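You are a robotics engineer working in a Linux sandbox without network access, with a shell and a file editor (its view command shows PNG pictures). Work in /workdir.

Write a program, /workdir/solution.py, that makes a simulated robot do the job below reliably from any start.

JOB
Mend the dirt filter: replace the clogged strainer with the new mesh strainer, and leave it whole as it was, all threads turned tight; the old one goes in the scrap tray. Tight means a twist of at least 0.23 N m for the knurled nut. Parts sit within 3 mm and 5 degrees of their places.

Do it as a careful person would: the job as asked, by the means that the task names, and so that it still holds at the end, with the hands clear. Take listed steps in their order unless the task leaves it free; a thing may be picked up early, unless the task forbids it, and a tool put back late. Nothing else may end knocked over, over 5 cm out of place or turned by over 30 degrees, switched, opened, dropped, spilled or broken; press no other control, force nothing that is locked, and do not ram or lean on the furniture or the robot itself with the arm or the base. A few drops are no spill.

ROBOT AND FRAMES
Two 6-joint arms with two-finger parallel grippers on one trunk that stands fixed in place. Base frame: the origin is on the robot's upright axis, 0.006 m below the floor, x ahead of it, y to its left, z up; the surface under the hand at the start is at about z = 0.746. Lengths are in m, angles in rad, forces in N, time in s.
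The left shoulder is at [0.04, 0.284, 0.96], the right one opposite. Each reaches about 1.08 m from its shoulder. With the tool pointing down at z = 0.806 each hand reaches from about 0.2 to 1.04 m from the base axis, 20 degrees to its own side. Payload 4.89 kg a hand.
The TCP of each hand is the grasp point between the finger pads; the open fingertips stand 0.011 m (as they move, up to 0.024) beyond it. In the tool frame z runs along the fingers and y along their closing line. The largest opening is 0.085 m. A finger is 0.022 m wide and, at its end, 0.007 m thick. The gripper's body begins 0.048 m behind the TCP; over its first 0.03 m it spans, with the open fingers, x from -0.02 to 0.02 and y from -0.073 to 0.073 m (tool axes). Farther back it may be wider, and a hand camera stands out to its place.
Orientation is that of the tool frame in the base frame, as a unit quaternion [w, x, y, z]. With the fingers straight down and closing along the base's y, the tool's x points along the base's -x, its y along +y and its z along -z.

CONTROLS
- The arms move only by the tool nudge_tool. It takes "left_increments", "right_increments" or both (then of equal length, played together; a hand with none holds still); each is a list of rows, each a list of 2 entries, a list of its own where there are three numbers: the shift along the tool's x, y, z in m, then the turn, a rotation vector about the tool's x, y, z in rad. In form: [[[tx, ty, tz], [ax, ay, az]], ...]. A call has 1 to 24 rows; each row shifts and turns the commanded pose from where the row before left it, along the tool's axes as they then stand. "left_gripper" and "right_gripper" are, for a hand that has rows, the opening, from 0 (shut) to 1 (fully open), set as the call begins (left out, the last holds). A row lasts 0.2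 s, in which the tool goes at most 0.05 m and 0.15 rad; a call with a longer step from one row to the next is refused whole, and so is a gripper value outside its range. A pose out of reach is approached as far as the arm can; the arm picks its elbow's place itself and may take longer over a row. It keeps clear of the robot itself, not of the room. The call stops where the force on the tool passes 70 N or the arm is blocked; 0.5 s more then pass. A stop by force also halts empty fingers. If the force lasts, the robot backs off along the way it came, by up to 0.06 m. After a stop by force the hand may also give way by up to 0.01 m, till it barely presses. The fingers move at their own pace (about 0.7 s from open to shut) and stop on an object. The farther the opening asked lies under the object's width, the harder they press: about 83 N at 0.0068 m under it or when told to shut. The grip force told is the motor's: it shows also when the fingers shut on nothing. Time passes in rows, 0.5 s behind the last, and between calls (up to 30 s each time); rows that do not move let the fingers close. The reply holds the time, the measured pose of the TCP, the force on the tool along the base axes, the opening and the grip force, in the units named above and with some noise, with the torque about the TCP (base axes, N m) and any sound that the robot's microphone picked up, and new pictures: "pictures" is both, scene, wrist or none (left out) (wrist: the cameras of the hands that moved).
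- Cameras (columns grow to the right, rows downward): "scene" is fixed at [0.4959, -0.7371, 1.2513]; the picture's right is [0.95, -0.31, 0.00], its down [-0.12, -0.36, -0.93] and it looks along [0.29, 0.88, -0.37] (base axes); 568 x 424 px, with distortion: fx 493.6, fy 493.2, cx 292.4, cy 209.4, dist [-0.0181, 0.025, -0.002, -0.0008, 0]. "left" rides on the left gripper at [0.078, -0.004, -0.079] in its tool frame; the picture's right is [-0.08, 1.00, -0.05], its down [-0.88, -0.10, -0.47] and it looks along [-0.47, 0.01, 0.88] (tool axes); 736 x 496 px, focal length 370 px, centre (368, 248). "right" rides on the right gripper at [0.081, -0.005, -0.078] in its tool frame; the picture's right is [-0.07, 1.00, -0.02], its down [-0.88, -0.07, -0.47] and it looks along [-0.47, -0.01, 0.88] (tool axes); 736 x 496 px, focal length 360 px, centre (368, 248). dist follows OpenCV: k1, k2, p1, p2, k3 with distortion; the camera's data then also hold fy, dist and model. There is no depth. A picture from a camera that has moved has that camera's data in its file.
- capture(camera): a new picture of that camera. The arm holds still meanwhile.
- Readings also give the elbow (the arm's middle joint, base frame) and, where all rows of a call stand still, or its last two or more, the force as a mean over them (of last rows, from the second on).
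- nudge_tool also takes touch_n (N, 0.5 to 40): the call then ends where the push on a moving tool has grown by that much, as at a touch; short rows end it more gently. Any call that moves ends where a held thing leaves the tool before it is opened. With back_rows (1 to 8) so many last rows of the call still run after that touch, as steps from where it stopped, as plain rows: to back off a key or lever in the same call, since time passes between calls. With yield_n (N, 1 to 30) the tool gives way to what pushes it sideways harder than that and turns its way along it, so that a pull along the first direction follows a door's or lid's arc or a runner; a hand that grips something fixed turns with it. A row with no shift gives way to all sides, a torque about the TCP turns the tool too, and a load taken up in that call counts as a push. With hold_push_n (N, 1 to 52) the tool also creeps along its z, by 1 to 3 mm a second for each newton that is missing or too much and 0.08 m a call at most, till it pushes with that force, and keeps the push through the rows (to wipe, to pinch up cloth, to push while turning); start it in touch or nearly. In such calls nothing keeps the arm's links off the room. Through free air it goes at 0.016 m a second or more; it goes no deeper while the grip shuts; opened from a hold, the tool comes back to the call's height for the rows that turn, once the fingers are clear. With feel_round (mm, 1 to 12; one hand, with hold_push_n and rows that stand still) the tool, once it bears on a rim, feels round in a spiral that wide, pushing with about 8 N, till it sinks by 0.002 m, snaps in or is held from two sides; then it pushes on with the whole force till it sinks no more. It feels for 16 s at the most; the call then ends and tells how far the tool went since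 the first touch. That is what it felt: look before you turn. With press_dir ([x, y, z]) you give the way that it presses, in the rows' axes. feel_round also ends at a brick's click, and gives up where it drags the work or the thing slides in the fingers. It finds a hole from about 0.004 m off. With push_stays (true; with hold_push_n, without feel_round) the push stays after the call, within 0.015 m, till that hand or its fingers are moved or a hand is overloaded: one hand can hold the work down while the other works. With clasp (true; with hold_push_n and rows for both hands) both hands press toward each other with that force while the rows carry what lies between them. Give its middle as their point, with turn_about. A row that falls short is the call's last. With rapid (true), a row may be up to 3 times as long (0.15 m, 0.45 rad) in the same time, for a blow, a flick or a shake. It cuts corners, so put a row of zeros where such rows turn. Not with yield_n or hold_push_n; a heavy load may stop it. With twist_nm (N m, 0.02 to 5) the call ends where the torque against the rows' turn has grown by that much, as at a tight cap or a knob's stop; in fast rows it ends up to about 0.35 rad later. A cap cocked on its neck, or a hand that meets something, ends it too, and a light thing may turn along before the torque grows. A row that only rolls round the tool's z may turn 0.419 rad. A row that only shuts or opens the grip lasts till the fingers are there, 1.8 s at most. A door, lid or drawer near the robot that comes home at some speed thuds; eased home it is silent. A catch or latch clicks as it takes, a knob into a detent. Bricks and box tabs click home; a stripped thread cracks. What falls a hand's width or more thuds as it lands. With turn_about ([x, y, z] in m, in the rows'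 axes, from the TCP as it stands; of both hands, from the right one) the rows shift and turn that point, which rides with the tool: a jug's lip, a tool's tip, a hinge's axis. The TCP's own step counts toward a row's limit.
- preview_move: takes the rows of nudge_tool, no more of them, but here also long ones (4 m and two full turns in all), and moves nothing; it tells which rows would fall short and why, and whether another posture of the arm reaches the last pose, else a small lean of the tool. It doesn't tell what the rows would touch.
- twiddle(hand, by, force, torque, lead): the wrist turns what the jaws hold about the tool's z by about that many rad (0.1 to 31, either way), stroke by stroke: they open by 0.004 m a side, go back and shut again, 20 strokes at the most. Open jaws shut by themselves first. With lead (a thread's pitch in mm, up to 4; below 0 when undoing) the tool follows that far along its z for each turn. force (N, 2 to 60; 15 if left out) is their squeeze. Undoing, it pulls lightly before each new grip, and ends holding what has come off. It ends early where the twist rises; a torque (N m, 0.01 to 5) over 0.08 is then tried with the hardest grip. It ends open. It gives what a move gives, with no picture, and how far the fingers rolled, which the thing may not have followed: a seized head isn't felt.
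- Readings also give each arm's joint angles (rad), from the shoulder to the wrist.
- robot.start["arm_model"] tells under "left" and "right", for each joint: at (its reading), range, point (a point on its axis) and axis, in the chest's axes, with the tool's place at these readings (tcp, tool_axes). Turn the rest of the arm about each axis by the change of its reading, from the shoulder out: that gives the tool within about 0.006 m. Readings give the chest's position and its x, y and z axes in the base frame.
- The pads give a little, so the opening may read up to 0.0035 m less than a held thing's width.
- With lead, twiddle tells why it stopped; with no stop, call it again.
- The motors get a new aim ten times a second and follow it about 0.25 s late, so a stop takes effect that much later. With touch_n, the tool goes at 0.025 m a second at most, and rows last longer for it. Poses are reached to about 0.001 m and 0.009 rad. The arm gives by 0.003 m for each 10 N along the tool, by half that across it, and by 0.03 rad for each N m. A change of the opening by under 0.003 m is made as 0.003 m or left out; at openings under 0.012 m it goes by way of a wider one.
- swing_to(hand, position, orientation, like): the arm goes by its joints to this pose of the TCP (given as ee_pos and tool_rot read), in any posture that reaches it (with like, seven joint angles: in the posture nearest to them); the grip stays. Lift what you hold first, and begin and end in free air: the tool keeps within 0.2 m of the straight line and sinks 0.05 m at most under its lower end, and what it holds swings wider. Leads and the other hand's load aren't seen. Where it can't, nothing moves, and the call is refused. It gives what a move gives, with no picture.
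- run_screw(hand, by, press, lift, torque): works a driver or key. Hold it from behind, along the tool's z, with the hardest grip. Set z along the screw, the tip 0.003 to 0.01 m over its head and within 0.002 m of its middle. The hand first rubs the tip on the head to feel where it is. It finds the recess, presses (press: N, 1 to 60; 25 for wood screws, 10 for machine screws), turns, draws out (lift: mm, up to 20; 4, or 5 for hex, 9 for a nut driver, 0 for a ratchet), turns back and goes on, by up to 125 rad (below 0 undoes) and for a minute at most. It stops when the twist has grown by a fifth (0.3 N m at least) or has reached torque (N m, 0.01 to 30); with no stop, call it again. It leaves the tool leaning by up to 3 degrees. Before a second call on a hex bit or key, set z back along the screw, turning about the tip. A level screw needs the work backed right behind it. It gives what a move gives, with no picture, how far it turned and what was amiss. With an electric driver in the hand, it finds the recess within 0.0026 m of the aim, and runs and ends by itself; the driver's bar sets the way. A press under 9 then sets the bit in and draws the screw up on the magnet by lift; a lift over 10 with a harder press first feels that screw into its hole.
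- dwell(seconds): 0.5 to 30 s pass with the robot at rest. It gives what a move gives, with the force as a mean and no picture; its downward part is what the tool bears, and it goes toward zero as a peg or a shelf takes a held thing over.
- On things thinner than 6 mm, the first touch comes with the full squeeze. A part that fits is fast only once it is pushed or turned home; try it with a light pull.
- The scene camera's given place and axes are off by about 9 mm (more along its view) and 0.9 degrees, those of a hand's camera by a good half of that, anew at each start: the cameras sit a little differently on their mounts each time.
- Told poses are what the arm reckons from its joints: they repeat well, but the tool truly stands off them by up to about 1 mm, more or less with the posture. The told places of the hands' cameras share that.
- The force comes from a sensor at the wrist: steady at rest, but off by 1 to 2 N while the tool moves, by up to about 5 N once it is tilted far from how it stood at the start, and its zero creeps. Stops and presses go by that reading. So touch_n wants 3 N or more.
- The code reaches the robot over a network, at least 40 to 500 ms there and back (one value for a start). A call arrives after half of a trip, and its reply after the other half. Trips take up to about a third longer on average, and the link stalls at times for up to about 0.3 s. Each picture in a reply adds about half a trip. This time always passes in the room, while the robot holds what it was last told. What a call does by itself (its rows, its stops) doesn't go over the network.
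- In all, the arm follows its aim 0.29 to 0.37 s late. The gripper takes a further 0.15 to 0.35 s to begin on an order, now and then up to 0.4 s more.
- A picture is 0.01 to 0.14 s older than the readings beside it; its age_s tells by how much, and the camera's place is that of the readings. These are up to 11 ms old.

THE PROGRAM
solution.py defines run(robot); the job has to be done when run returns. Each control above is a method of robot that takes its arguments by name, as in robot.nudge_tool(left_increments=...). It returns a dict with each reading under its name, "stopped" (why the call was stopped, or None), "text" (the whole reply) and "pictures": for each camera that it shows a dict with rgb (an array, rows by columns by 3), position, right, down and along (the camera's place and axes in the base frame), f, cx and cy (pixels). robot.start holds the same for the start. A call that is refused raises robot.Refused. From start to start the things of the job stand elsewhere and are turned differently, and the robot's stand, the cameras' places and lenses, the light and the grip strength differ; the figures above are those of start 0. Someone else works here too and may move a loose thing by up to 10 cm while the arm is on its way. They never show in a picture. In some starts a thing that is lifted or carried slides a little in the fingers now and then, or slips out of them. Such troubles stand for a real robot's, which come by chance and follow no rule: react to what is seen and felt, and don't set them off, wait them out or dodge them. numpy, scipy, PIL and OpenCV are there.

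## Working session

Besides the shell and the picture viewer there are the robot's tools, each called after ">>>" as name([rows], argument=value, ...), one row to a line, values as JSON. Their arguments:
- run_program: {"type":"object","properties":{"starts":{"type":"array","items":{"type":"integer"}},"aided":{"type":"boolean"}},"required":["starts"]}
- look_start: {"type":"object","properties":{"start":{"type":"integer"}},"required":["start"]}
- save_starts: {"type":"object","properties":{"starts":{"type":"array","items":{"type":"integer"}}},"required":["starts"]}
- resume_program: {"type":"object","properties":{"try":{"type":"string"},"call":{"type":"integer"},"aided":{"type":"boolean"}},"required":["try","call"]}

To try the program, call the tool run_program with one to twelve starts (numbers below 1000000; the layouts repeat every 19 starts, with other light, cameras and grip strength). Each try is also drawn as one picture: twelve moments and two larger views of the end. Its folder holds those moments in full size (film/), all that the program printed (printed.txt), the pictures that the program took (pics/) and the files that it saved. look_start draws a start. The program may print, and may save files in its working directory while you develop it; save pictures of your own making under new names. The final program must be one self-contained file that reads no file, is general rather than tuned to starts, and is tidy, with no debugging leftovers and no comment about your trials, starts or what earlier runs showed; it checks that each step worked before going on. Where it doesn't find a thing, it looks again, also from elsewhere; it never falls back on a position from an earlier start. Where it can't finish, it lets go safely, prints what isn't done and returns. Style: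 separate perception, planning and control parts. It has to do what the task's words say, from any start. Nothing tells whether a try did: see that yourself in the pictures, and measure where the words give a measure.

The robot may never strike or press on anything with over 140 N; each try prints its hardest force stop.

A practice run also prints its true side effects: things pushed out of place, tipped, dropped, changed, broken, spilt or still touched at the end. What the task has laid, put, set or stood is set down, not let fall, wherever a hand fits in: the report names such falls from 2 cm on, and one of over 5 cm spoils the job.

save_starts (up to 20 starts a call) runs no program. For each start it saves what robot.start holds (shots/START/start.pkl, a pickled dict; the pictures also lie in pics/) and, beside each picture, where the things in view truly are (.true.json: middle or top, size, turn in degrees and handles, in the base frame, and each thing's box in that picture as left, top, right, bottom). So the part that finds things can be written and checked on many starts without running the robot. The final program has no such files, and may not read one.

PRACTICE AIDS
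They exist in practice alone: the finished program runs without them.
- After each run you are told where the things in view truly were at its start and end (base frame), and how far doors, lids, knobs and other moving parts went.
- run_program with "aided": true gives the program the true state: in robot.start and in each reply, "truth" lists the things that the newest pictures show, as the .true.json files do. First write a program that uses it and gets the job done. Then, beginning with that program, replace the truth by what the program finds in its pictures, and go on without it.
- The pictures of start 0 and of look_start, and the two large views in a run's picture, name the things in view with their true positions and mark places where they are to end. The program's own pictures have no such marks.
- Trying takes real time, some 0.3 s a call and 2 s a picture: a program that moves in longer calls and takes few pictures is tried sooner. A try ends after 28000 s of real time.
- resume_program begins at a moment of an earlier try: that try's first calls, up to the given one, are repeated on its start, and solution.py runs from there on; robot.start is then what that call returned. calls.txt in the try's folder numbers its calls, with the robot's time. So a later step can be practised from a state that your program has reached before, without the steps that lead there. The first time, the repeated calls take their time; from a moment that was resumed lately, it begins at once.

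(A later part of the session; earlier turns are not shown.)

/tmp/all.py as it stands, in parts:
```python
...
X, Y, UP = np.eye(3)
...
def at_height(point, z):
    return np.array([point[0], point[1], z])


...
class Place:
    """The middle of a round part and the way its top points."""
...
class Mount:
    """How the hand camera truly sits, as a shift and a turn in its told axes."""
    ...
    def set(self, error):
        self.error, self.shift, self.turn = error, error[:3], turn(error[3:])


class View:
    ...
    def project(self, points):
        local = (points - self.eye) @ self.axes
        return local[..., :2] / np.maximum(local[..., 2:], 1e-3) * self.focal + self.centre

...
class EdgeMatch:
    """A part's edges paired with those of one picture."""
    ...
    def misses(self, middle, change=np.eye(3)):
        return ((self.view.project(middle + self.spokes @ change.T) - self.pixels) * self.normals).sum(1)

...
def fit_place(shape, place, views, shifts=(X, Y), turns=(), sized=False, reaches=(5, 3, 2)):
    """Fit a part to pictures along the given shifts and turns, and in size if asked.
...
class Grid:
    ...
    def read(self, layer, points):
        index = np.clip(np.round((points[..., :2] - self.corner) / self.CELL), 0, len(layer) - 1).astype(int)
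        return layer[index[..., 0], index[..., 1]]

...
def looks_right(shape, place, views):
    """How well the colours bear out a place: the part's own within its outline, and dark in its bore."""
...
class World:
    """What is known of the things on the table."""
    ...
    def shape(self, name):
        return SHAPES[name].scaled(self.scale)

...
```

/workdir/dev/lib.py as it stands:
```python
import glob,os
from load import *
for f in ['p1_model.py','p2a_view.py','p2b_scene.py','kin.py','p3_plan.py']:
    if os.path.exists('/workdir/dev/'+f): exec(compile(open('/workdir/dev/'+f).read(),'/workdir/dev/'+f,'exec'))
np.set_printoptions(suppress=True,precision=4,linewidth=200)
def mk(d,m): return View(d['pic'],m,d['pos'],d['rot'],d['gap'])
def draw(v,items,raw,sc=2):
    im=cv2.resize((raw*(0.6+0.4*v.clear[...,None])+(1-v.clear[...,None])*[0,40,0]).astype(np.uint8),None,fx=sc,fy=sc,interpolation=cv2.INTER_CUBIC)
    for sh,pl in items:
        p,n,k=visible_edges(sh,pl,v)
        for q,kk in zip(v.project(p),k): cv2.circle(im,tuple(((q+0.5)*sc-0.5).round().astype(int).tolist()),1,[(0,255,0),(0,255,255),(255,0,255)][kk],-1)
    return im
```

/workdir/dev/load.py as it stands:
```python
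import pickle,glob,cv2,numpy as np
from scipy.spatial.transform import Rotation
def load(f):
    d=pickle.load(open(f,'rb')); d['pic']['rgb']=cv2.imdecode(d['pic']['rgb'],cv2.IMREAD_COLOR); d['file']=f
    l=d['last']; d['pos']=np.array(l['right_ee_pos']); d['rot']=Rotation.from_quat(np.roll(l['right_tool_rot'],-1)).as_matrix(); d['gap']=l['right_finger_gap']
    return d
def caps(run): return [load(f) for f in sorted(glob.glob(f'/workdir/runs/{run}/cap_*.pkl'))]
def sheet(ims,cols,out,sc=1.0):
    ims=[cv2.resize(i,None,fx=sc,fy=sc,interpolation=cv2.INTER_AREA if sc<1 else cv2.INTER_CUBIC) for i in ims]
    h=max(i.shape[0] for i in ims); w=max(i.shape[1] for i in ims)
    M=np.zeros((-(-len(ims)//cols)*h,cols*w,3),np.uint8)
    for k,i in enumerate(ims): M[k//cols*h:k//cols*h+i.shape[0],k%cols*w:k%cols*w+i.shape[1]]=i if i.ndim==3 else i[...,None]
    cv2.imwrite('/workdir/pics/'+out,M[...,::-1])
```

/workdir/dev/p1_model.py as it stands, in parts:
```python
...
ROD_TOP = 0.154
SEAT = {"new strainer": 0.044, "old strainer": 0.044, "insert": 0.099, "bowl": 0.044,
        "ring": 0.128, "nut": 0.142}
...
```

```bash
cd /workdir/dev && cat >> lib.py <<'E'
import re
NAMES={'nut':'knurled nut','ring':'magnet ring','bowl':'filter bowl','insert':'swirl insert','old strainer':'clogged strainer','new strainer':'mesh strainer'}
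class Run:
    def __init__(s,run):
        s.run=run; s.dbg=open(f'/workdir/runs/{run}/dbg.txt').read().split('\n')
        l=[x for x in s.dbg if 'calib' in x][1]
        s.m=Mount(); s.m.set(np.array([float(x) for x in re.findall(r'float64\((.*?)\)',l)]))
        top=np.array(re.findall(r'calib \[(.*?)\]',l)[0].split(),float)
        t=[x for x in s.dbg if '] table' in x][0].split()
        s.w=World(at_height(top,float(t[3])),float(t[5]))
        s.ns=[int(f[-8:-4]) for f in sorted(glob.glob(f'/workdir/runs/{run}/cap_*.pkl'))]
    def d(s,n): return load(f'/workdir/runs/{s.run}/cap_{n:04d}.pkl')
    def v(s,n):
        d=s.d(n); v=mk(d,s.m); v.d=d; return v
def crop(v,items,centre,half=90,sc=3):
    im=draw(v,items,v.d['pic']['rgb'],sc); c=(v.project(centre)*sc).astype(int)+half*sc
    im=cv2.copyMakeBorder(im,*[half*sc]*4,cv2.BORDER_CONSTANT); c=np.clip(c,half*sc,np.array(im.shape[1::-1])-half*sc)
    return im[c[1]-half*sc:c[1]+half*sc,c[0]-half*sc:c[0]+half*sc]
E
cat > t2.py <<'E'
from lib import *
import sys
R=Run('018_start21'); w=R.w
def after(n,k=3): return [x for x in R.ns if x>n][:k]
sets={'nut':after(120),'ring':after(154),'bowl':after(208)+[380,383],'insert':after(245)+[347,350,353],'old strainer':after(279),'new strainer':after(43)+[311,314,317]}
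ims=[]
for name in sys.argv[1:]:
    ns=sets[name]
    vs=[R.v(n) for n in ns]; sh=w.shape(name)
    c=np.array(vs[-1].d['truth'][NAMES[name]]['centre'])
    pl=Place(at_height(c,w.floor+sh.half+(0.004 if name=='old strainer' else 0)),UP)
    pl,share,_=fit_place(sh,pl,vs)
    p3,s3,size=fit_place(sh,pl,vs,(X,Y,UP),sized=True)
    print(name,'share %.2f'%share,'look %.2f'%looks_right(sh,pl,vs),'free',(p3.middle-pl.middle)*1000,'%.2f %.3f'%(s3,size),'single',[tuple(((v.rot.T@(fit_place(sh,pl,[v])[0].middle-pl.middle))*1000).round(1).tolist()[:2]) for v in vs])
    G={}
    for v in vs:
        m=EdgeMatch(sh,pl,v,3); mm=-m.misses(pl.middle)*np.linalg.norm(v.eye-pl.middle)/v.focal[0]*1000
        for s,k,e,su in zip(m.spokes,m.kinds,mm,m.sure):
            r=round(np.hypot(*s[:2])/w.scale*1000,1); z=round((s[2]+sh.half)/w.scale*1000,1)
            if not np.any(np.abs(sh.drums[:,1:]-s[2])<1e-6): z='side'
            G.setdefault((r,str(z),int(k)),[]).append((e,su))
    for k,a in sorted(G.items()):
        a=np.array(a); print('   r%.1f z%s kind%d'%k,len(a),'med %.2f iqr %.2f sure %.2f'%(np.median(a[:,0]),np.subtract(*np.percentile(a[:,0],[75,25])),a[:,1].mean()))
    for v in (vs[0],vs[-1]):
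        h=int(v.focal[0]*max(sh.half,sh.radius)*1.5/np.linalg.norm(v.eye-pl.middle)); ims.append(cv2.resize(crop(v,[(sh,pl)],pl.middle,h,5),(500,500)))
sheet(ims,3,'a.png')
E
python3 t2.py nut ring insert
```

```text
nut share 0.86 look 1.00 free [-0.0566  0.0204 -0.034 ] 0.85 0.994 single [(0.2, 0.4), (0.1, 0.4), (0.3, 0.5)]
   r4.3 z16.0 kind2 96 med -0.26 iqr 0.67 sure 1.00
   r14.7 z16.0 kind0 106 med 0.02 iqr 0.58 sure 1.00
   r14.7 z16.0 kind1 86 med 0.66 iqr 0.65 sure 0.97
   r15.4 z15.0 kind0 106 med -0.06 iqr 0.59 sure 1.00
   r15.4 z15.0 kind1 86 med -0.26 iqr 0.74 sure 1.00
   r15.4 z4.0 kind0 86 med -0.56 iqr 0.78 sure 1.00
   r15.4 zside kind0 12 med -0.70 iqr 0.98 sure 1.00
ring share 0.81 look 0.62 free [-0.0954  0.0069 -0.5235] 0.85 0.997 single [(0.3, 0.3), (0.1, 0.2), (0.2, 0.6)]
   r4.6 z14.0 kind2 96 med -0.04 iqr 1.09 sure 1.00
   r21.0 z-0.0 kind0 82 med -0.12 iqr 0.43 sure 1.00
   r21.0 z14.0 kind0 110 med -0.08 iqr 0.59 sure 1.00
   r21.0 z14.0 kind1 82 med 0.04 iqr 0.34 sure 1.00
   r21.0 zside kind0 18 med -0.20 iqr 0.74 sure 1.00
insert share 0.67 look 1.00 free [-0.1569 -0.0532  0.3141] 0.69 0.997 single [(-0.3, 0.5), (-0.1, 0.3), (0.4, 0.3), (-0.1, 0.3), (-0.0, -0.0), (0.1, -0.1)]
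   r4.6 z22.0 kind2 192 med -0.26 iqr 0.37 sure 1.00
   r12.0 z22.0 kind0 209 med 0.90 iqr 0.45 sure 0.99
   r12.0 z22.0 kind1 175 med 1.04 iqr 0.41 sure 0.88
   r12.0 zside kind0 36 med 0.82 iqr 0.83 sure 0.99
   r21.0 z5.0 kind0 160 med -0.24 iqr 0.50 sure 1.00
   r21.0 z8.0 kind0 192 med -0.21 iqr 0.75 sure 1.00
   r21.0 z8.0 kind1 159 med 0.11 iqr 0.72 sure 0.99
```

View /workdir/pics/a.png

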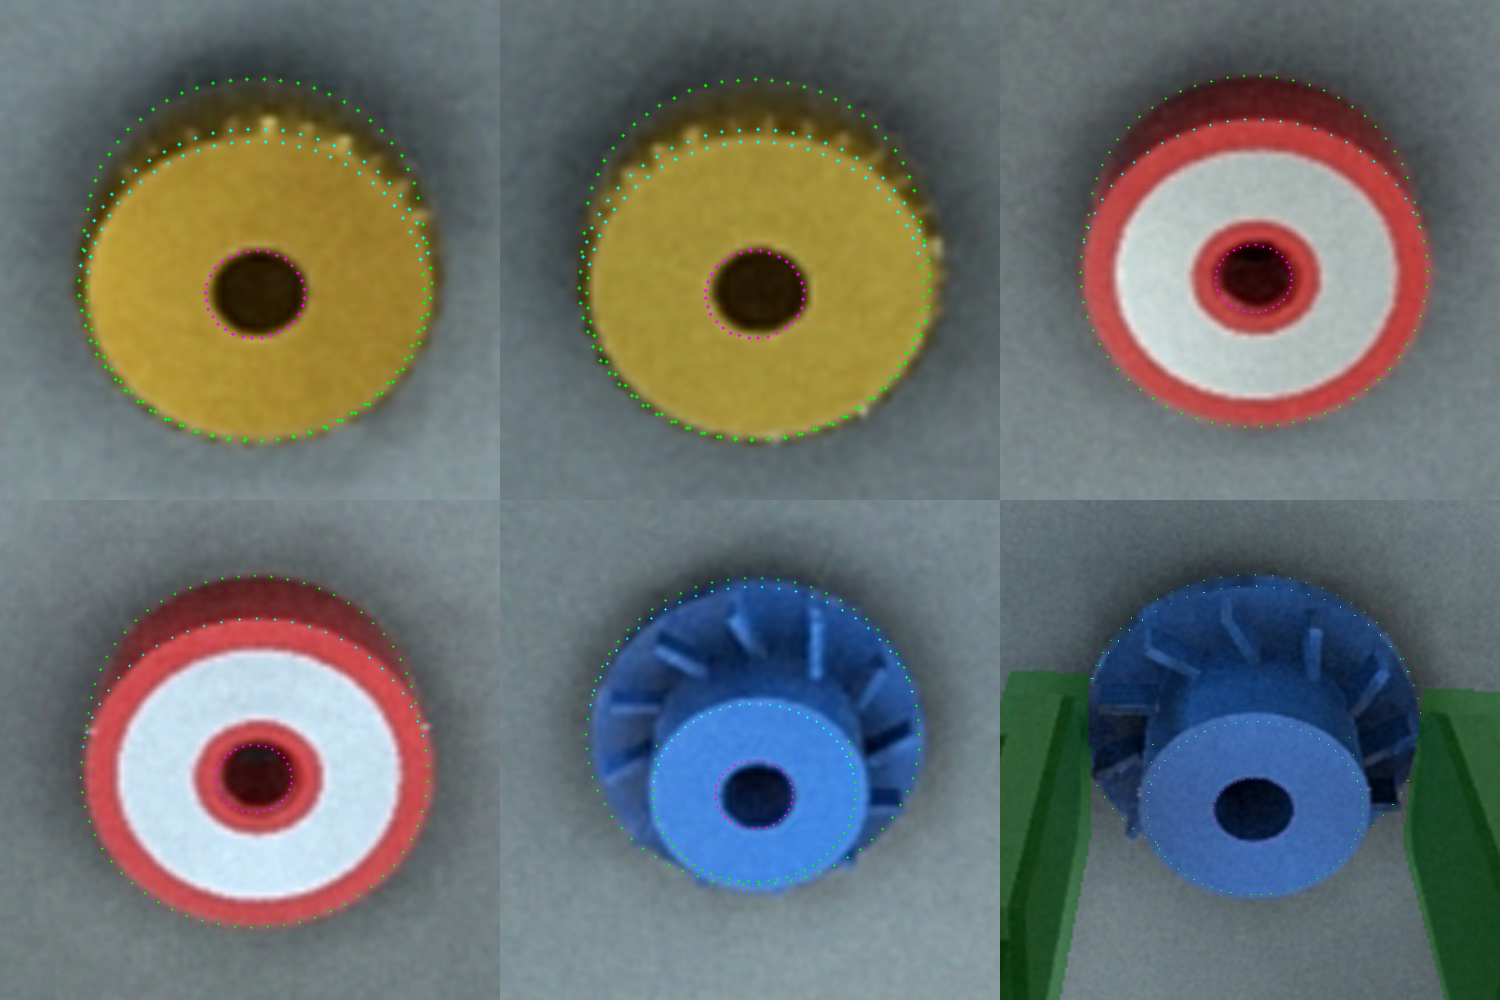

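```bash
cd /workdir/dev && python3 t2.py bowl "old strainer" "new strainer"
```

```text
bowl share 0.57 look 1.00 free [-0.0465  0.0942  0.8263] 0.75 0.975 single [(0.1, 0.0), (0.3, 0.0), (0.3, 0.1), (-0.0, 0.0), (0.2, -0.1)]
   r4.6 z84.0 kind2 160 med -0.25 iqr 0.23 sure 1.00
   r28.0 z-0.0 kind0 127 med -0.70 iqr 0.93 sure 1.00
   r28.0 z84.0 kind0 193 med -0.25 iqr 1.04 sure 0.42
   r28.0 z84.0 kind1 127 med 0.72 iqr 0.98 sure 0.95
   r28.0 zside kind0 220 med -0.53 iqr 0.43 sure 0.99
old strainer share 0.75 look 1.00 free [ 0.0061  0.0389 -0.0927] 0.89 0.991 single [(0.1, 0.2), (0.2, 0.2), (0.1, 0.2)]
   r14.7 z60.0 kind2 96 med 0.04 iqr 0.98 sure 1.00
   r18.0 z0.0 kind0 85 med -0.26 iqr 0.56 sure 1.00
   r18.0 z60.0 kind0 107 med -0.12 iqr 0.30 sure 1.00
   r18.0 z60.0 kind1 85 med -0.15 iqr 0.29 sure 1.00
   r18.0 zside kind0 90 med -0.60 iqr 0.53 sure 1.00
new strainer share 0.68 look 0.61 free [ 0.1876  0.0353 -0.5257] 0.81 0.994 single [(0.7, 0.1), (0.3, 0.4), (0.6, 0.0), (0.2, 0.0), (0.2, 0.1), (0.6, -0.2)]
   r14.7 z60.0 kind2 192 med -0.07 iqr 1.29 sure 1.00
   r18.0 z0.0 kind0 167 med -0.15 iqr 0.44 sure 0.96
   r18.0 z60.0 kind0 217 med -0.24 iqr 0.40 sure 1.00
   r18.0 z60.0 kind1 167 med 0.04 iqr 0.44 sure 1.00
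   r18.0 zside kind0 180 med -0.51 iqr 0.42 sure 0.96
```

View /workdir/pics/a.png

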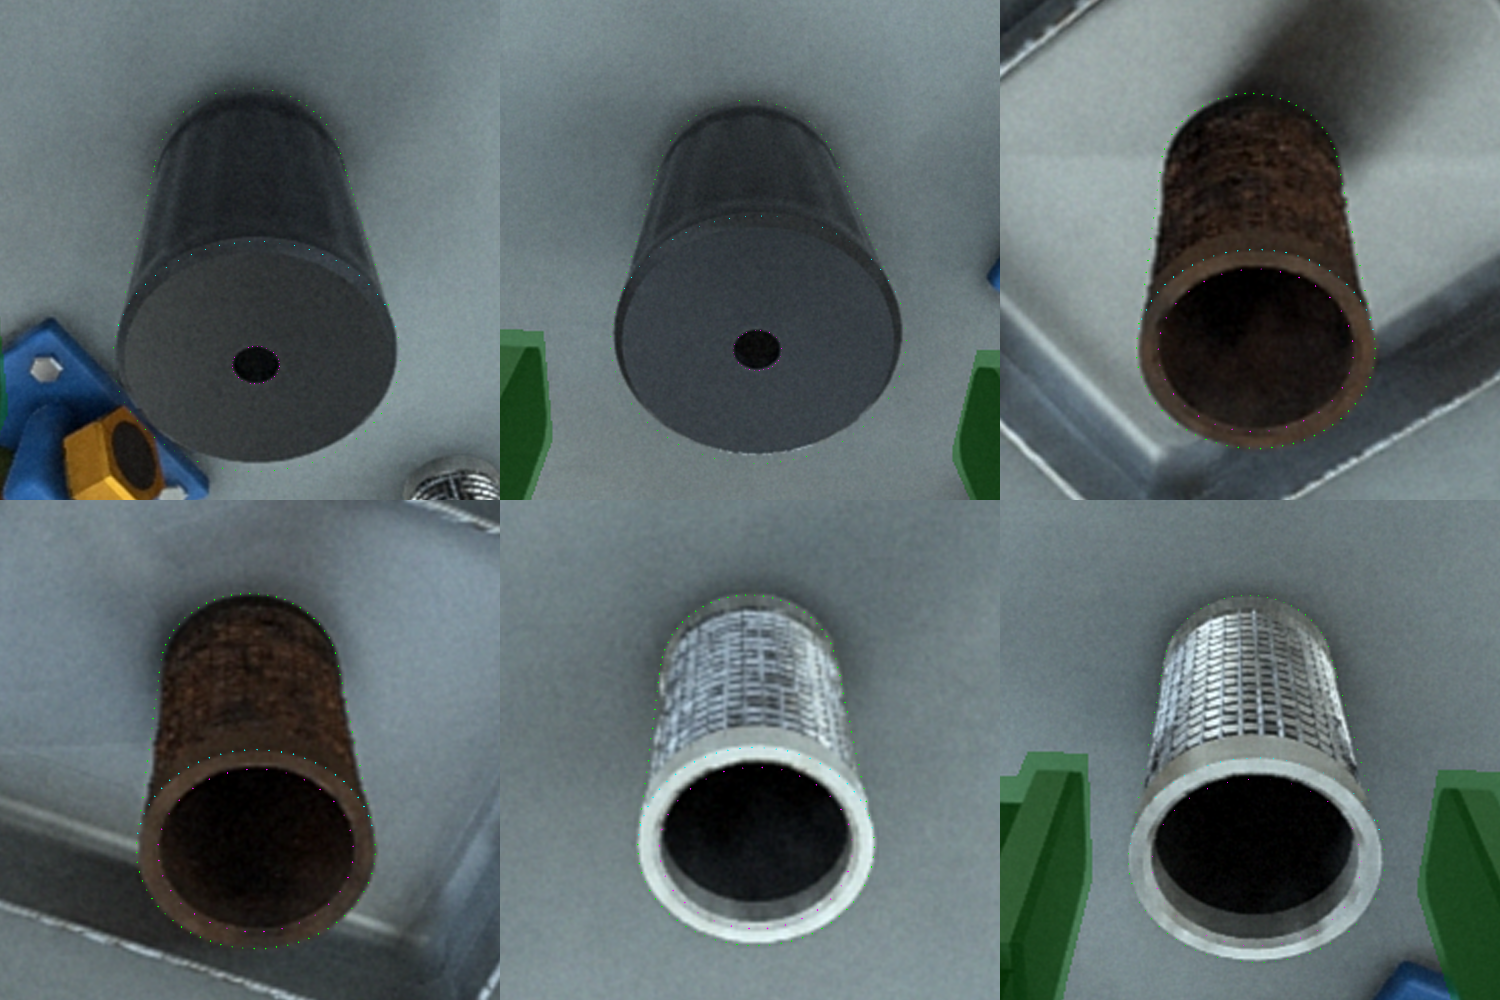

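```bash
cd /workdir/dev && ls -la && cat build.sh && cat p1_model.py
```

```text
total 164
drwxr-xr-x 2 agent agent  4096 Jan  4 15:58 .
drwxr-xr-x 8 agent agent  4096 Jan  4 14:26 ..
-rw-r--r-- 1 agent agent  3253 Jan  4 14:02 base.py
-rwxr-xr-x 1 agent agent   338 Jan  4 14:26 build.sh
-rw-r--r-- 1 agent agent  1261 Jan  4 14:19 collect.py
-rw-r--r-- 1 agent agent  4144 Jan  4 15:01 debug.py
-rw-r--r-- 1 agent agent  3248 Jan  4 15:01 kin.py
-rwxr-xr-x 1 agent agent   209 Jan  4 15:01 lg.sh
-rw-r--r-- 1 agent agent  1906 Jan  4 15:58 lib.py
-rw-r--r-- 1 agent agent   912 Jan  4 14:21 load.py
-rw-r--r-- 1 agent agent  5668 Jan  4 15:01 p1_model.py
-rw-r--r-- 1 agent agent 17287 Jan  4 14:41 p2a_view.py
-rw-r--r-- 1 agent agent 16490 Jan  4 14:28 p2b_scene.py
-rw-r--r-- 1 agent agent  9996 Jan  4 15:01 p3_plan.py
-rw-r--r-- 1 agent agent  5842 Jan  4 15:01 p4_control.py
-rw-r--r-- 1 agent agent 25437 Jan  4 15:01 p5_job.py
-rw-r--r-- 1 agent agent   795 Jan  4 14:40 t1.py
-rw-r--r-- 1 agent agent  1663 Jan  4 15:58 t2.py
-rw-r--r-- 1 agent agent  1177 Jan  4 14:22 t_cal.py
-rw-r--r-- 1 agent agent  1754 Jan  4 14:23 t_scene.py
-rw-r--r-- 1 agent agent   825 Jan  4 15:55 x_e.py
-rw-r--r-- 1 agent agent   353 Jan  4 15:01 x_show.py
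#!/bin/bash
# build.sh dev|final [extra]
cd /workdir/dev
cat p1_model.py p2a_view.py p2b_scene.py kin.py p3_plan.py p4_control.py p5_job.py > /tmp/all.py
if [ "$1" = final ]; then grep -v 'DBG(' /tmp/all.py > ../solution.py; else cat /tmp/all.py $2 debug.py > ../solution.py; fi
python3 -m py_compile ../solution.py; wc -l ../solution.py
"""Mend the dirt filter: strip it, swap the strainer, build it up again and tighten the nut.

The file has five parts: shapes, perception, planning, control and the job itself.
"""
from copy import copy
from dataclasses import dataclass, replace
from functools import cached_property
from itertools import combinations, product

import cv2
import numpy as np
from scipy import ndimage
from scipy.optimize import least_squares
from scipy.spatial.transform import Rotation

# ======================================================================================
# Shapes
# ======================================================================================

X, Y, UP = np.eye(3)
JAW_MAX = 0.085
PALM = 0.048

# Heights on the filter above the table, at nominal size.
ROD_TOP = 0.154
SEAT = {"new strainer": 0.044, "old strainer": 0.044, "insert": 0.099, "bowl": 0.044,
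        "ring": 0.128, "nut": 0.142}
PLATE = np.array([0.07, 0.045])
LEAFLET = np.array([0.18, 0.39, 0.25])
TRAY_RIM, TRAY_FLOOR = 0.03, 0.004


class Trouble(Exception):
    """A step did not work."""


def unit(v):
    return v / np.maximum(np.linalg.norm(v, axis=-1, keepdims=True), 1e-12)


def turn(vector):
    return Rotation.from_rotvec(vector).as_matrix()


def rotvec(matrix):
    return Rotation.from_matrix(matrix).as_rotvec()


def level(angle):
    """The level direction with this heading."""
    return np.array([np.cos(angle), np.sin(angle), 0.0])


def at_height(point, z):
    return np.array([point[0], point[1], z])


def pointing_down(yaw=0.0, lean=0.0):
    """Tool axes with the camera facing along yaw and the fingers leaning that way."""
    return turn(UP * yaw) @ turn(-Y * lean) @ np.diag([-1.0, 1.0, -1.0])


def fingertip(gap):
    """How far the fingertips stand beyond the TCP at this opening."""
    return float(np.interp(gap, [0.025, 0.036, 0.045, 0.06, 0.073, 0.085],
                           [0.0237, 0.0229, 0.0218, 0.0187, 0.0152, 0.0108]))


def frame_round(axis):
    """Two unit vectors square to an axis and to each other."""
    first = unit(np.cross(axis, X if abs(axis[0]) < 0.8 else Y))
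    return first, np.cross(axis, first)


def box_corners(*spans):
    return np.array(np.meshgrid(*spans)).reshape(len(spans), -1).T


@dataclass(frozen=True)
class Shape:
    """A round part: a stack of drums (radius, foot, top), with heights taken from its middle.

    bores are the radii of its openings at foot and top; width is what the jaws span.
    """

    colour: str
    drums: np.ndarray
    bores: np.ndarray
    width: float
    reversible: bool

    @classmethod
    def of(cls, colour, drums, bores, width, reversible=False):
        drums = np.array(drums) / 1000
        drums[:, 1:] -= drums[-1, 2] / 2
        return cls(colour, drums, np.array(bores) / 1000, width / 1000, reversible)

    def scaled(self, scale):
        return Shape(self.colour, self.drums * scale, self.bores * scale, self.width * scale, self.reversible)

    @property
    def half(self):
        return self.drums[-1, 2]

    @property
    def radius(self):
        return self.drums[:, 0].max()

    def depth(self, axis):
        """How far the part reaches below its middle with its axis this way."""
        side = np.sqrt(max(0.0, 1 - axis[2] ** 2))
        return max(r * side - z * axis[2] for r, *ends in self.drums for z in ends)


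SHAPES = {
    "nut": Shape.of("brass", [(10.5, 0, 4), (15.4, 4, 15), (14.7, 15, 16)], (4.3, 4.3), 32),
    "ring": Shape.of("red", [(21, 0, 14)], (4.6, 4.6), 42, True),
    "bowl": Shape.of("dark", [(28, 0, 84)], (24.5, 4.6), 56),
    "insert": Shape.of("blue", [(14.3, 0, 5), (21, 5, 8), (12, 8, 22)], (4.6, 4.6), 24),
    "old strainer": Shape.of("brown", [(18, 0, 60)], (14.7, 14.7), 36, True),
    "new strainer": Shape.of("mesh", [(18, 0, 60)], (14.7, 14.7), 36, True),
}


@dataclass(frozen=True)
class Place:
    """The middle of a round part and the way its top points."""

    middle: np.ndarray
    axis: np.ndarray

    def from_tool(self, pos, rot):
        return Place(pos + rot @ self.middle, rot @ self.axis)

    def in_tool(self, pos, rot):
        return Place(rot.T @ (self.middle - pos), rot.T @ self.axis)

    @property
    def tilt(self):
        return np.arccos(np.clip(self.axis[2], -1, 1))


@dataclass(frozen=True)
class Block:
    """An upright box on the table, its outline widened all round by a rounding."""

    foot: np.ndarray
    heading: float
    half: np.ndarray
    height: float
    rounding: float = 0.0

    def away(self, points):
        """Level distance of points from the block; below zero inside it."""
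        over = np.abs(((points - self.foot) @ turn(UP * self.heading))[..., :2]) - self.half
        return np.linalg.norm(np.maximum(over, 0), axis=-1) + np.minimum(over.max(-1), 0) - self.rounding

    def piece(self, offset, half, height, rounding=0.0):
        """Another block, placed in this one's axes."""
        foot = self.foot + turn(UP * self.heading) @ [*offset, 0]
        return Block(foot, self.heading, np.array(half, float), height, rounding)

    def hull(self):
        corners = box_corners([-1, 1], [-1, 1], [0, 1]) * [*self.half, self.height]
        spokes = self.rounding * np.array([level(a) for a in np.arange(12) * np.pi / 6])
        return self.foot + (corners[:, None] + spokes).reshape(-1, 3) @ turn(UP * self.heading).T


def hull_points(shape, place):
    first, second = frame_round(place.axis)
    angles = np.linspace(0, 2 * np.pi, 24, endpoint=False)[:, None]
    spokes = np.cos(angles) * first + np.sin(angles) * second
    return np.vstack([place.middle + r * spokes + z * place.axis for r, *ends in shape.drums for z in ends])
```

```bash
cd /workdir/dev && cat p2a_view.py
```

```text
# ======================================================================================
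# Perception
# ======================================================================================

FAIRLY_SURE, CERTAIN = 0.5, 0.75


def ramp(value, low, high):
    return np.clip((value - low) / (high - low), 0, 1).astype(np.float32)


def blur(image, sigma):
    return cv2.GaussianBlur(image, (0, 0), sigma)


def sample(image, pixels):
    """Values of an image between its pixels; zero outside it."""
    flat = np.clip(pixels.reshape(-1, 2), -1e4, 1e4).astype(np.float32)
    padded = np.resize(flat, (len(flat) // 512 + 1, 512, 2))
    values = cv2.remap(image, padded, None, cv2.INTER_LINEAR)
    return values.reshape(-1, *image.shape[2:])[:len(flat)].reshape(pixels.shape[:-1] + image.shape[2:])


class Mount:
    """How the hand camera truly sits, as a shift and a turn in its told axes."""

    def __init__(self):
        self.set(np.zeros(6))

    def set(self, error):
        self.error, self.shift, self.turn = error, error[:3], turn(error[3:])


class View:
    """A picture of the hand camera, in colours relative to the table's, with the hand's pose."""

    BINS = 8

    def __init__(self, picture, mount, pos, rot, gap):
        self.picture, self.mount, self.pos, self.rot, self.gap = picture, mount, pos, rot, gap
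        self.told_eye = np.array(picture["position"], float)
        self.told_axes = np.column_stack([picture[k] for k in ("right", "down", "along")])
        self.focal = np.array([picture["f"], picture.get("fy", picture["f"])], float)
        self.centre = np.array([picture["cx"], picture["cy"]]) - 0.5
        rgb = np.ascontiguousarray(picture["rgb"])
        if picture.get("dist") is not None:
            lens = np.diag([*self.focal, 1.0])
            lens[:2, 2] = self.centre
            rgb = cv2.undistort(rgb, lens, np.array(picture["dist"], float))
        self.clear = np.zeros(rgb.shape[:2], np.float32)
        self.clear[3:-3, 3:-3] = 1
        self._hide_fingers()
        self.likes = {}
        self.rgb = (rgb / np.maximum(np.median(rgb[self.clear > 0][::7], axis=0), 8)).astype(np.float32)

    def anew(self):
        """The same picture, with the fingers masked by the mount as it is known now."""
        return View(self.picture, self.mount, self.pos, self.rot, self.gap)

    @property
    def eye(self):
        return self.told_eye + self.told_axes @ self.mount.shift

    @property
    def axes(self):
        return self.told_axes @ self.mount.turn

    def project(self, points):
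        local = (points - self.eye) @ self.axes
        return local[..., :2] / np.maximum(local[..., 2:], 1e-3) * self.focal + self.centre

    def ray(self, pixels):
        flat = (np.asarray(pixels) - self.centre) / self.focal
        return unit(np.concatenate([flat, np.ones_like(flat[..., :1])], -1) @ self.axes.T)

    def on_level(self, pixels, z):
        ray = self.ray(pixels)
        return self.eye + ray * (z - self.eye[2]) / np.minimum(ray[..., 2:], -1e-3)

    def shadow(self, points, grow=0):
        """The pixels covered by the hull of some points."""
        mask = np.zeros(self.clear.shape, np.uint8)
        hull = cv2.convexHull(np.clip(self.project(points), -9999, 9999).round().astype(np.int32))
        cv2.fillConvexPoly(mask, hull, 1)
        return cv2.dilate(mask, np.ones((2 * grow + 1,) * 2, np.uint8)) > 0

    def _hide_fingers(self):
        tip, inner = fingertip(self.gap), self.gap / 2
        pad = box_corners([-0.011, 0.011], [inner, inner + 0.0075], [tip, tip - 0.038])
        back = np.vstack([box_corners([-0.008, 0.008], [inner + 0.007, inner + 0.013], [tip - 0.003]),
                          box_corners([-0.01, 0.01], [inner + 0.007, inner + 0.018], [tip - 0.04])])
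        links = np.vstack([box_corners([-0.02, 0.02], [inner + 0.003, inner + 0.013], [tip - 0.039]),
                           box_corners([-0.014, 0.014], [inner + 0.03], [tip - 0.05]),
                           box_corners([-0.02, 0.02], [0.007, 0.064], [-0.08])])
        for side in (-1, 1):
            for body in (pad, back, links):
                self.clear[self.shadow(self.pos + (body * [1, side, 1]) @ self.rot.T, 3)] = 0

    def likeness(self, colour):
        """How much each pixel looks like a part of this colour, from 0 to 1."""
        if colour not in self.likes:
            self.likes[colour] = self._likeness(colour)
        return self.likes[colour] * self.clear

    def _likeness(self, colour):
        r, g, b = cv2.split(blur(self.rgb, 0.8))
        high, low = np.maximum(np.maximum(r, g), b) + 0.1, np.minimum(np.minimum(r, g), b) + 0.1
        grey = ramp(low / high, 0.6, 0.75)
        if colour == "brass":
            like = ramp((np.minimum(r, g) - b) / high, 0.16, 0.28)
        elif colour == "red":
            like = ramp((r - g - np.maximum(g - b, 0)) / high, 0.25, 0.4)
        elif colour == "blue":
            like = ramp((b - r) / high, 0.15, 0.3)
        elif colour == "brown":
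            like = ramp((r - b) / high, 0.08, 0.2) * ramp(-g, -0.8, -0.6) * ramp(-(r - g) / high, -0.5, -0.38)
        elif colour == "dark":
            like = ramp(-g, -0.75, -0.6) * grey
        elif colour == "paper":
            like = ramp(g, 1.15, 1.3) * grey
        else:
            rough = np.sqrt(blur((g - blur(g, 2)) ** 2, 2))
            like = ramp(rough, 0.05, 0.12) * cv2.erode(grey, np.ones((5, 5), np.uint8))
        return like

    @cached_property
    def slopes(self):
        """The colour's change per pixel, across and down, relative to the brightness there."""
        logs = blur(np.log(self.rgb + 0.35), 0.8)
        return [cv2.Sobel(logs, cv2.CV_32F, *order) / 8 for order in ((1, 0), (0, 1))]

    @cached_property
    def edge_maps(self):
        """For each of a few directions, how near each pixel is to an edge facing that way."""
        dx, dy = self.slopes
        xx, yy, xy = (dx * dx).mean(2), (dy * dy).mean(2), (dx * dy).mean(2)
        strength = np.sqrt(xx + yy)
        crest = ramp(strength, 0.01, 0.035) * ramp(strength / (cv2.dilate(strength, None) + 1e-6), 0.5, 0.9)
        facing = 0.5 * np.arctan2(2 * xy, xx - yy)
        return np.stack([blur(cv2.dilate(crest * self.clear * np.cos(facing - np.float32(angle)) ** 12, None), 1.0)
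                         for angle in np.arange(self.BINS) * np.pi / self.BINS])

    @cached_property
    def bare(self):
        """The pixels that show the bare table: the largest smooth patch of its colour."""
        logs = blur(np.log(self.rgb + 0.35), 1.2)
        slope = np.sqrt(sum((cv2.Sobel(logs, cv2.CV_32F, *order) / 8) ** 2 for order in ((1, 0), (0, 1))).mean(2))
        light = blur(self.rgb, 1.2).mean(2)
        smooth = ((slope < max(0.011, 3.5 * np.median(slope))) & (np.ptp(logs, axis=2) < 0.13)
                  & (light > 0.45) & (light < 1.45) & (self.clear > 0))
        rough, _ = ndimage.label(~smooth)
        smooth |= np.bincount(rough.ravel())[rough] < 12
        disc = cv2.getStructuringElement(cv2.MORPH_ELLIPSE, (9, 9))
        patches, _ = ndimage.label(cv2.erode(smooth.astype(np.uint8), disc))
        largest = 1 + np.bincount(patches.ravel(), minlength=2)[1:].argmax()
        return cv2.dilate((patches == largest).astype(np.uint8), disc).astype(np.float32)


OUTLINE, CREASE, BORE = range(3)


def visible_edges(shape, place, view, count=64):
    """Points on the part's edges in sight, the way each edge faces in the picture, and its kind."""
    frame = np.array([*frame_round(place.axis), place.axis])
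    eye = frame @ (view.eye - place.middle)
    angles = (np.arange(count) + 0.5) * 2 * np.pi / count
    spokes = np.column_stack([np.cos(angles), np.sin(angles), 0 * angles])
    rounds = np.cross(UP, spokes)
    found = []

    def add(points, tangents, outwards, kinds, keep, drum):
        for radius, foot, top in np.delete(shape.drums, drum, 0):
            path = points + unit(eye - points) * np.linspace(0.001, 0.05, 30)[:, None, None]
            keep = keep & ~((np.hypot(path[..., 0], path[..., 1]) < radius)
                            & (path[..., 2] > foot) & (path[..., 2] < top)).any(0)
        found.append(np.column_stack([points, tangents + 0 * points, outwards + 0 * points,
                                      kinds + 0 * keep])[keep])

    for i, (radius, foot, top) in enumerate(shape.drums):
        wall = spokes @ eye > radius
        for z, side in ((foot, -1), (top, 1)):
            last = not 0 <= i + side < len(shape.drums)
            if not last and shape.drums[i + side, 0] > radius:
                continue
            face = side * (eye[2] - z) > 0
            add(radius * spokes + z * UP, rounds, spokes + side * UP * (not face),
                np.where(wall & face, CREASE, OUTLINE), wall | face, i)
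            if last and side * (eye[2] - z) > 0.2 * np.linalg.norm(eye):
                add(shape.bores[int(side > 0)] * spokes + z * UP, rounds, spokes, BORE, np.arange(count) % 2 == 0, i)
        if np.hypot(*eye[:2]) > radius:
            heights = np.linspace(foot, top, int((top - foot) / 0.004) + 2)[1:-1, None]
            for side in (-1, 1):
                spoke = level(np.arctan2(eye[1], eye[0]) + side * np.arccos(radius / np.hypot(*eye[:2])))
                add(radius * spoke + heights * UP, UP, spoke, OUTLINE, np.ones(len(heights), bool), i)
    found = np.vstack(found)
    points = place.middle + found[:, :3] @ frame
    pixels = view.project(points)
    normals = unit(view.project(points + 1e-4 * found[:, 3:6] @ frame) - pixels)[:, ::-1] * [1, -1]
    normals *= np.sign(((view.project(points + 1e-4 * found[:, 6:9] @ frame) - pixels) * normals).sum(1))[:, None]
    seen = sample(view.clear, pixels) > 0.99
    return points[seen], normals[seen], found[seen, 9].astype(int)


def nearest_edges(view, pixels, normals, kinds, reach):
    """Where the picture has an edge along each normal, and how sure each is."""
    steps = np.arange(-reach - 1, reach + 1.01, 0.25)
    spots = pixels[:, None] + normals[:, None] * steps[:, None]
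    profile = sample(view.rgb, spots)
    change = ndimage.gaussian_filter1d(profile, 3, axis=1, order=1, mode="nearest") * 4
    strength = np.sqrt((change ** 2).mean(2))
    strength[kinds == BORE] *= change[kinds == BORE].sum(2) > 0
    contrast = strength / (profile.mean(2) + 0.35)
    peak = (strength >= np.roll(strength, 1, 1)) & (strength > np.roll(strength, -1, 1)) & (np.abs(steps) <= reach)
    merit = peak * sample(view.clear, spots) * np.sqrt(contrast) * np.exp(-0.7 * (steps / reach) ** 2)
    rows, best = np.arange(len(pixels)), np.clip(merit.argmax(1), 1, len(steps) - 2)
    before, here, after = (strength[rows, best + k] for k in (-1, 0, 1))
    offset = steps[best] + 0.125 * np.clip((after - before) / np.maximum(2 * here - before - after, 1e-9), -1, 1)
    return pixels + normals * offset[:, None], ramp(contrast[rows, best], 0.008, 0.03) * (merit[rows, best] > 0)


class EdgeMatch:
    """A part's edges paired with those of one picture."""

    WEIGHT = np.array([1.0, 0.4, 1.5])

    def __init__(self, shape, place, view, reach):
        self.view = view
        points, self.normals, self.kinds = visible_edges(shape, place, view)
        self.spokes = points - place.middle
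        self.pixels, self.sure = nearest_edges(view, view.project(points), self.normals, self.kinds, reach)

    def misses(self, middle, change=np.eye(3)):
        return ((self.view.project(middle + self.spokes @ change.T) - self.pixels) * self.normals).sum(1)

    def residuals(self, middle, change):
        """Weighted misses in pixels. A bore counts by its centre, since blur changes its seeming size."""
        misses = self.misses(middle, change)
        bore = (self.kinds == BORE) & (self.sure > 0.5)
        if bore.sum() > 20:
            misses[bore] -= np.clip(misses[bore].mean(), -1.5, 1.5)
        return misses * self.sure * self.WEIGHT[self.kinds]


def fit_place(shape, place, views, shifts=(X, Y), turns=(), sized=False, reaches=(5, 3, 2)):
    """Fit a part to pictures along the given shifts and turns, and in size if asked.

    Gives the place, the share of its edges that the pictures bear out, and the size factor.
    """
    shifts, turns, size = np.reshape(shifts, (-1, 3)), np.reshape(turns, (-1, 3)), 1.0

    def changed(v):
        return (place.middle + 1e-3 * v[:len(shifts)] @ shifts,
                turn(0.02 * v[len(shifts):-1] @ turns) * (1 + 0.01 * v[-1] * sized))

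    def residuals(v):
        return np.concatenate([match.residuals(*changed(v)) for match in matches] + [0.1 * v])

    for reach in reaches:
        matches = [EdgeMatch(shape.scaled(size), place, view, reach) for view in views]
        best = least_squares(residuals, np.zeros(len(shifts) + len(turns) + 1), loss="cauchy",
                             f_scale=reach / 4, max_nfev=15).x
        middle, change = changed(best)
        place, size = Place(middle, unit(change @ place.axis)), size * np.linalg.norm(change[0])
    agree = np.concatenate([(match.sure * (np.abs(match.residuals(middle, change)) < 1.3))[match.kinds != CREASE]
                            for match in matches])
    return place, agree.sum() / max(len(agree), 25), size


def nut_tops(view):
    """Pixels that may be the middle of the nut's top: dark spots in brass with red nearby."""
    brass = view.likeness("brass") * blur(view.rgb[..., 0], 0.8)
    bright = brass > np.maximum(0.72 * cv2.dilate(brass, np.ones((41, 41), np.uint8)), 0.6)
    red_near = cv2.dilate(blur(view.likeness("red"), 1.5), np.ones((141, 141), np.uint8)) > 0.6
    labels, count = ndimage.label(ndimage.binary_fill_holes(bright) & ~bright & red_near)
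    index = [i for i in range(1, count + 1) if (labels == i).sum() >= 8]
    return np.reshape(ndimage.center_of_mass(labels > 0, labels, index), (-1, 2))[:, ::-1]


def find_nut_top(views):
    """The top of the nut on the whole filter, roughly, from two or more views; or None."""
    spots = [nut_tops(view) for view in views]
    best, best_score = None, 1.05
    for i, j in combinations(range(len(views)), 2):
        for a, b in product(views[i].ray(spots[i]), views[j].ray(spots[j])):
            if a @ b > 0.985:
                continue
            far = np.linalg.lstsq(np.column_stack([a, -b]), views[j].eye - views[i].eye, rcond=None)[0]
            point = (views[i].eye + far[0] * a + views[j].eye + far[1] * b) / 2
            score = 0.0
            for view, pixels in zip(views, spots):
                miss = np.linalg.norm(pixels - view.project(point), axis=1)
                if min(far) > 0.1 and len(miss) and miss.min() < 18:
                    top = view.on_level(pixels[miss.argmin()], point[2])
                    score += stack_likeness(view, top)
            if score > best_score:
                best, best_score = point, score
    return best


def stack_likeness(view, top):
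    """How well the picture shows nut, ring and bowl under this point."""
    covered, shares = view.clear < 0.5, []
    for name in ("nut", "ring", "bowl"):
        shape = SHAPES[name]
        drop = SEAT["nut"] + 2 * SHAPES["nut"].half - SEAT[name] - shape.half
        mask = view.shadow(hull_points(shape, Place(top - drop * UP, UP)))
        shares.append(view.likeness(shape.colour)[mask & ~covered].sum() / max((mask & ~covered).sum(), 20))
        covered |= mask
    return float(np.prod(ramp(np.array(shares), 0.1, np.array([0.6, 0.35, 0.6]))))


def calibrate(mount, views, top, felt=False):
    """Set the mount's error from views all round the nut. Gives the nut's top and the miss in pixels.

    The top's height is kept if it has been felt.
    """
    seen = []
    for view in views:
        pixels = nut_tops(view)
        miss = np.linalg.norm(pixels - view.project(top), axis=1)
        if len(miss) and miss.min() < 90:
            seen.append((view, pixels[miss.argmin()]))
    if len(seen) < 2:
        raise Trouble("the nut is not in sight from above the filter")

    def shifted(v):
        return top + 1e-3 * v[6:] * [1, 1, not felt]

    def residuals(v):
        mount.set(v[:6] * [1e-3, 1e-3, 1e-3, 2e-3, 2e-3, 2e-3])
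        misses = [(view.project(shifted(v)) - pixel) * (0.3 if felt and view.rot[2, 2] > -0.99 else 1.0)
                  for view, pixel in seen]
        return np.concatenate(misses + [0.04 * v[:6]])

    best = np.zeros(9)
    for softness in (10, 1, 0.3):
        best = least_squares(residuals, best, loss="soft_l1", f_scale=softness).x
        miss = np.sqrt(np.mean(residuals(best)[:-6] ** 2))
        seen = [(view, bore_centre(view, pixel, shifted(best)[2])) for view, pixel in seen]
    return shifted(best), miss


def bore_centre(view, pixel, z):
    """The exact pixel of the middle of the nut's bore, from a rough one."""
    nut = SHAPES["nut"]
    for reach in (3, 2):
        match = EdgeMatch(nut, Place(view.on_level(pixel, z) - nut.half * UP, UP), view, reach)
        rim = view.on_level(match.pixels[(match.kinds == BORE) & (match.sure > 0.5)], z)[:, :2]
        if len(rim) > 12:
            circle = least_squares(lambda c: np.linalg.norm(rim - c[:2], axis=1) - c[2],
                                   [*rim.mean(0), nut.bores[1]], loss="cauchy", f_scale=1e-4).x
            pixel = view.project(at_height(circle, z))
    return pixel
```

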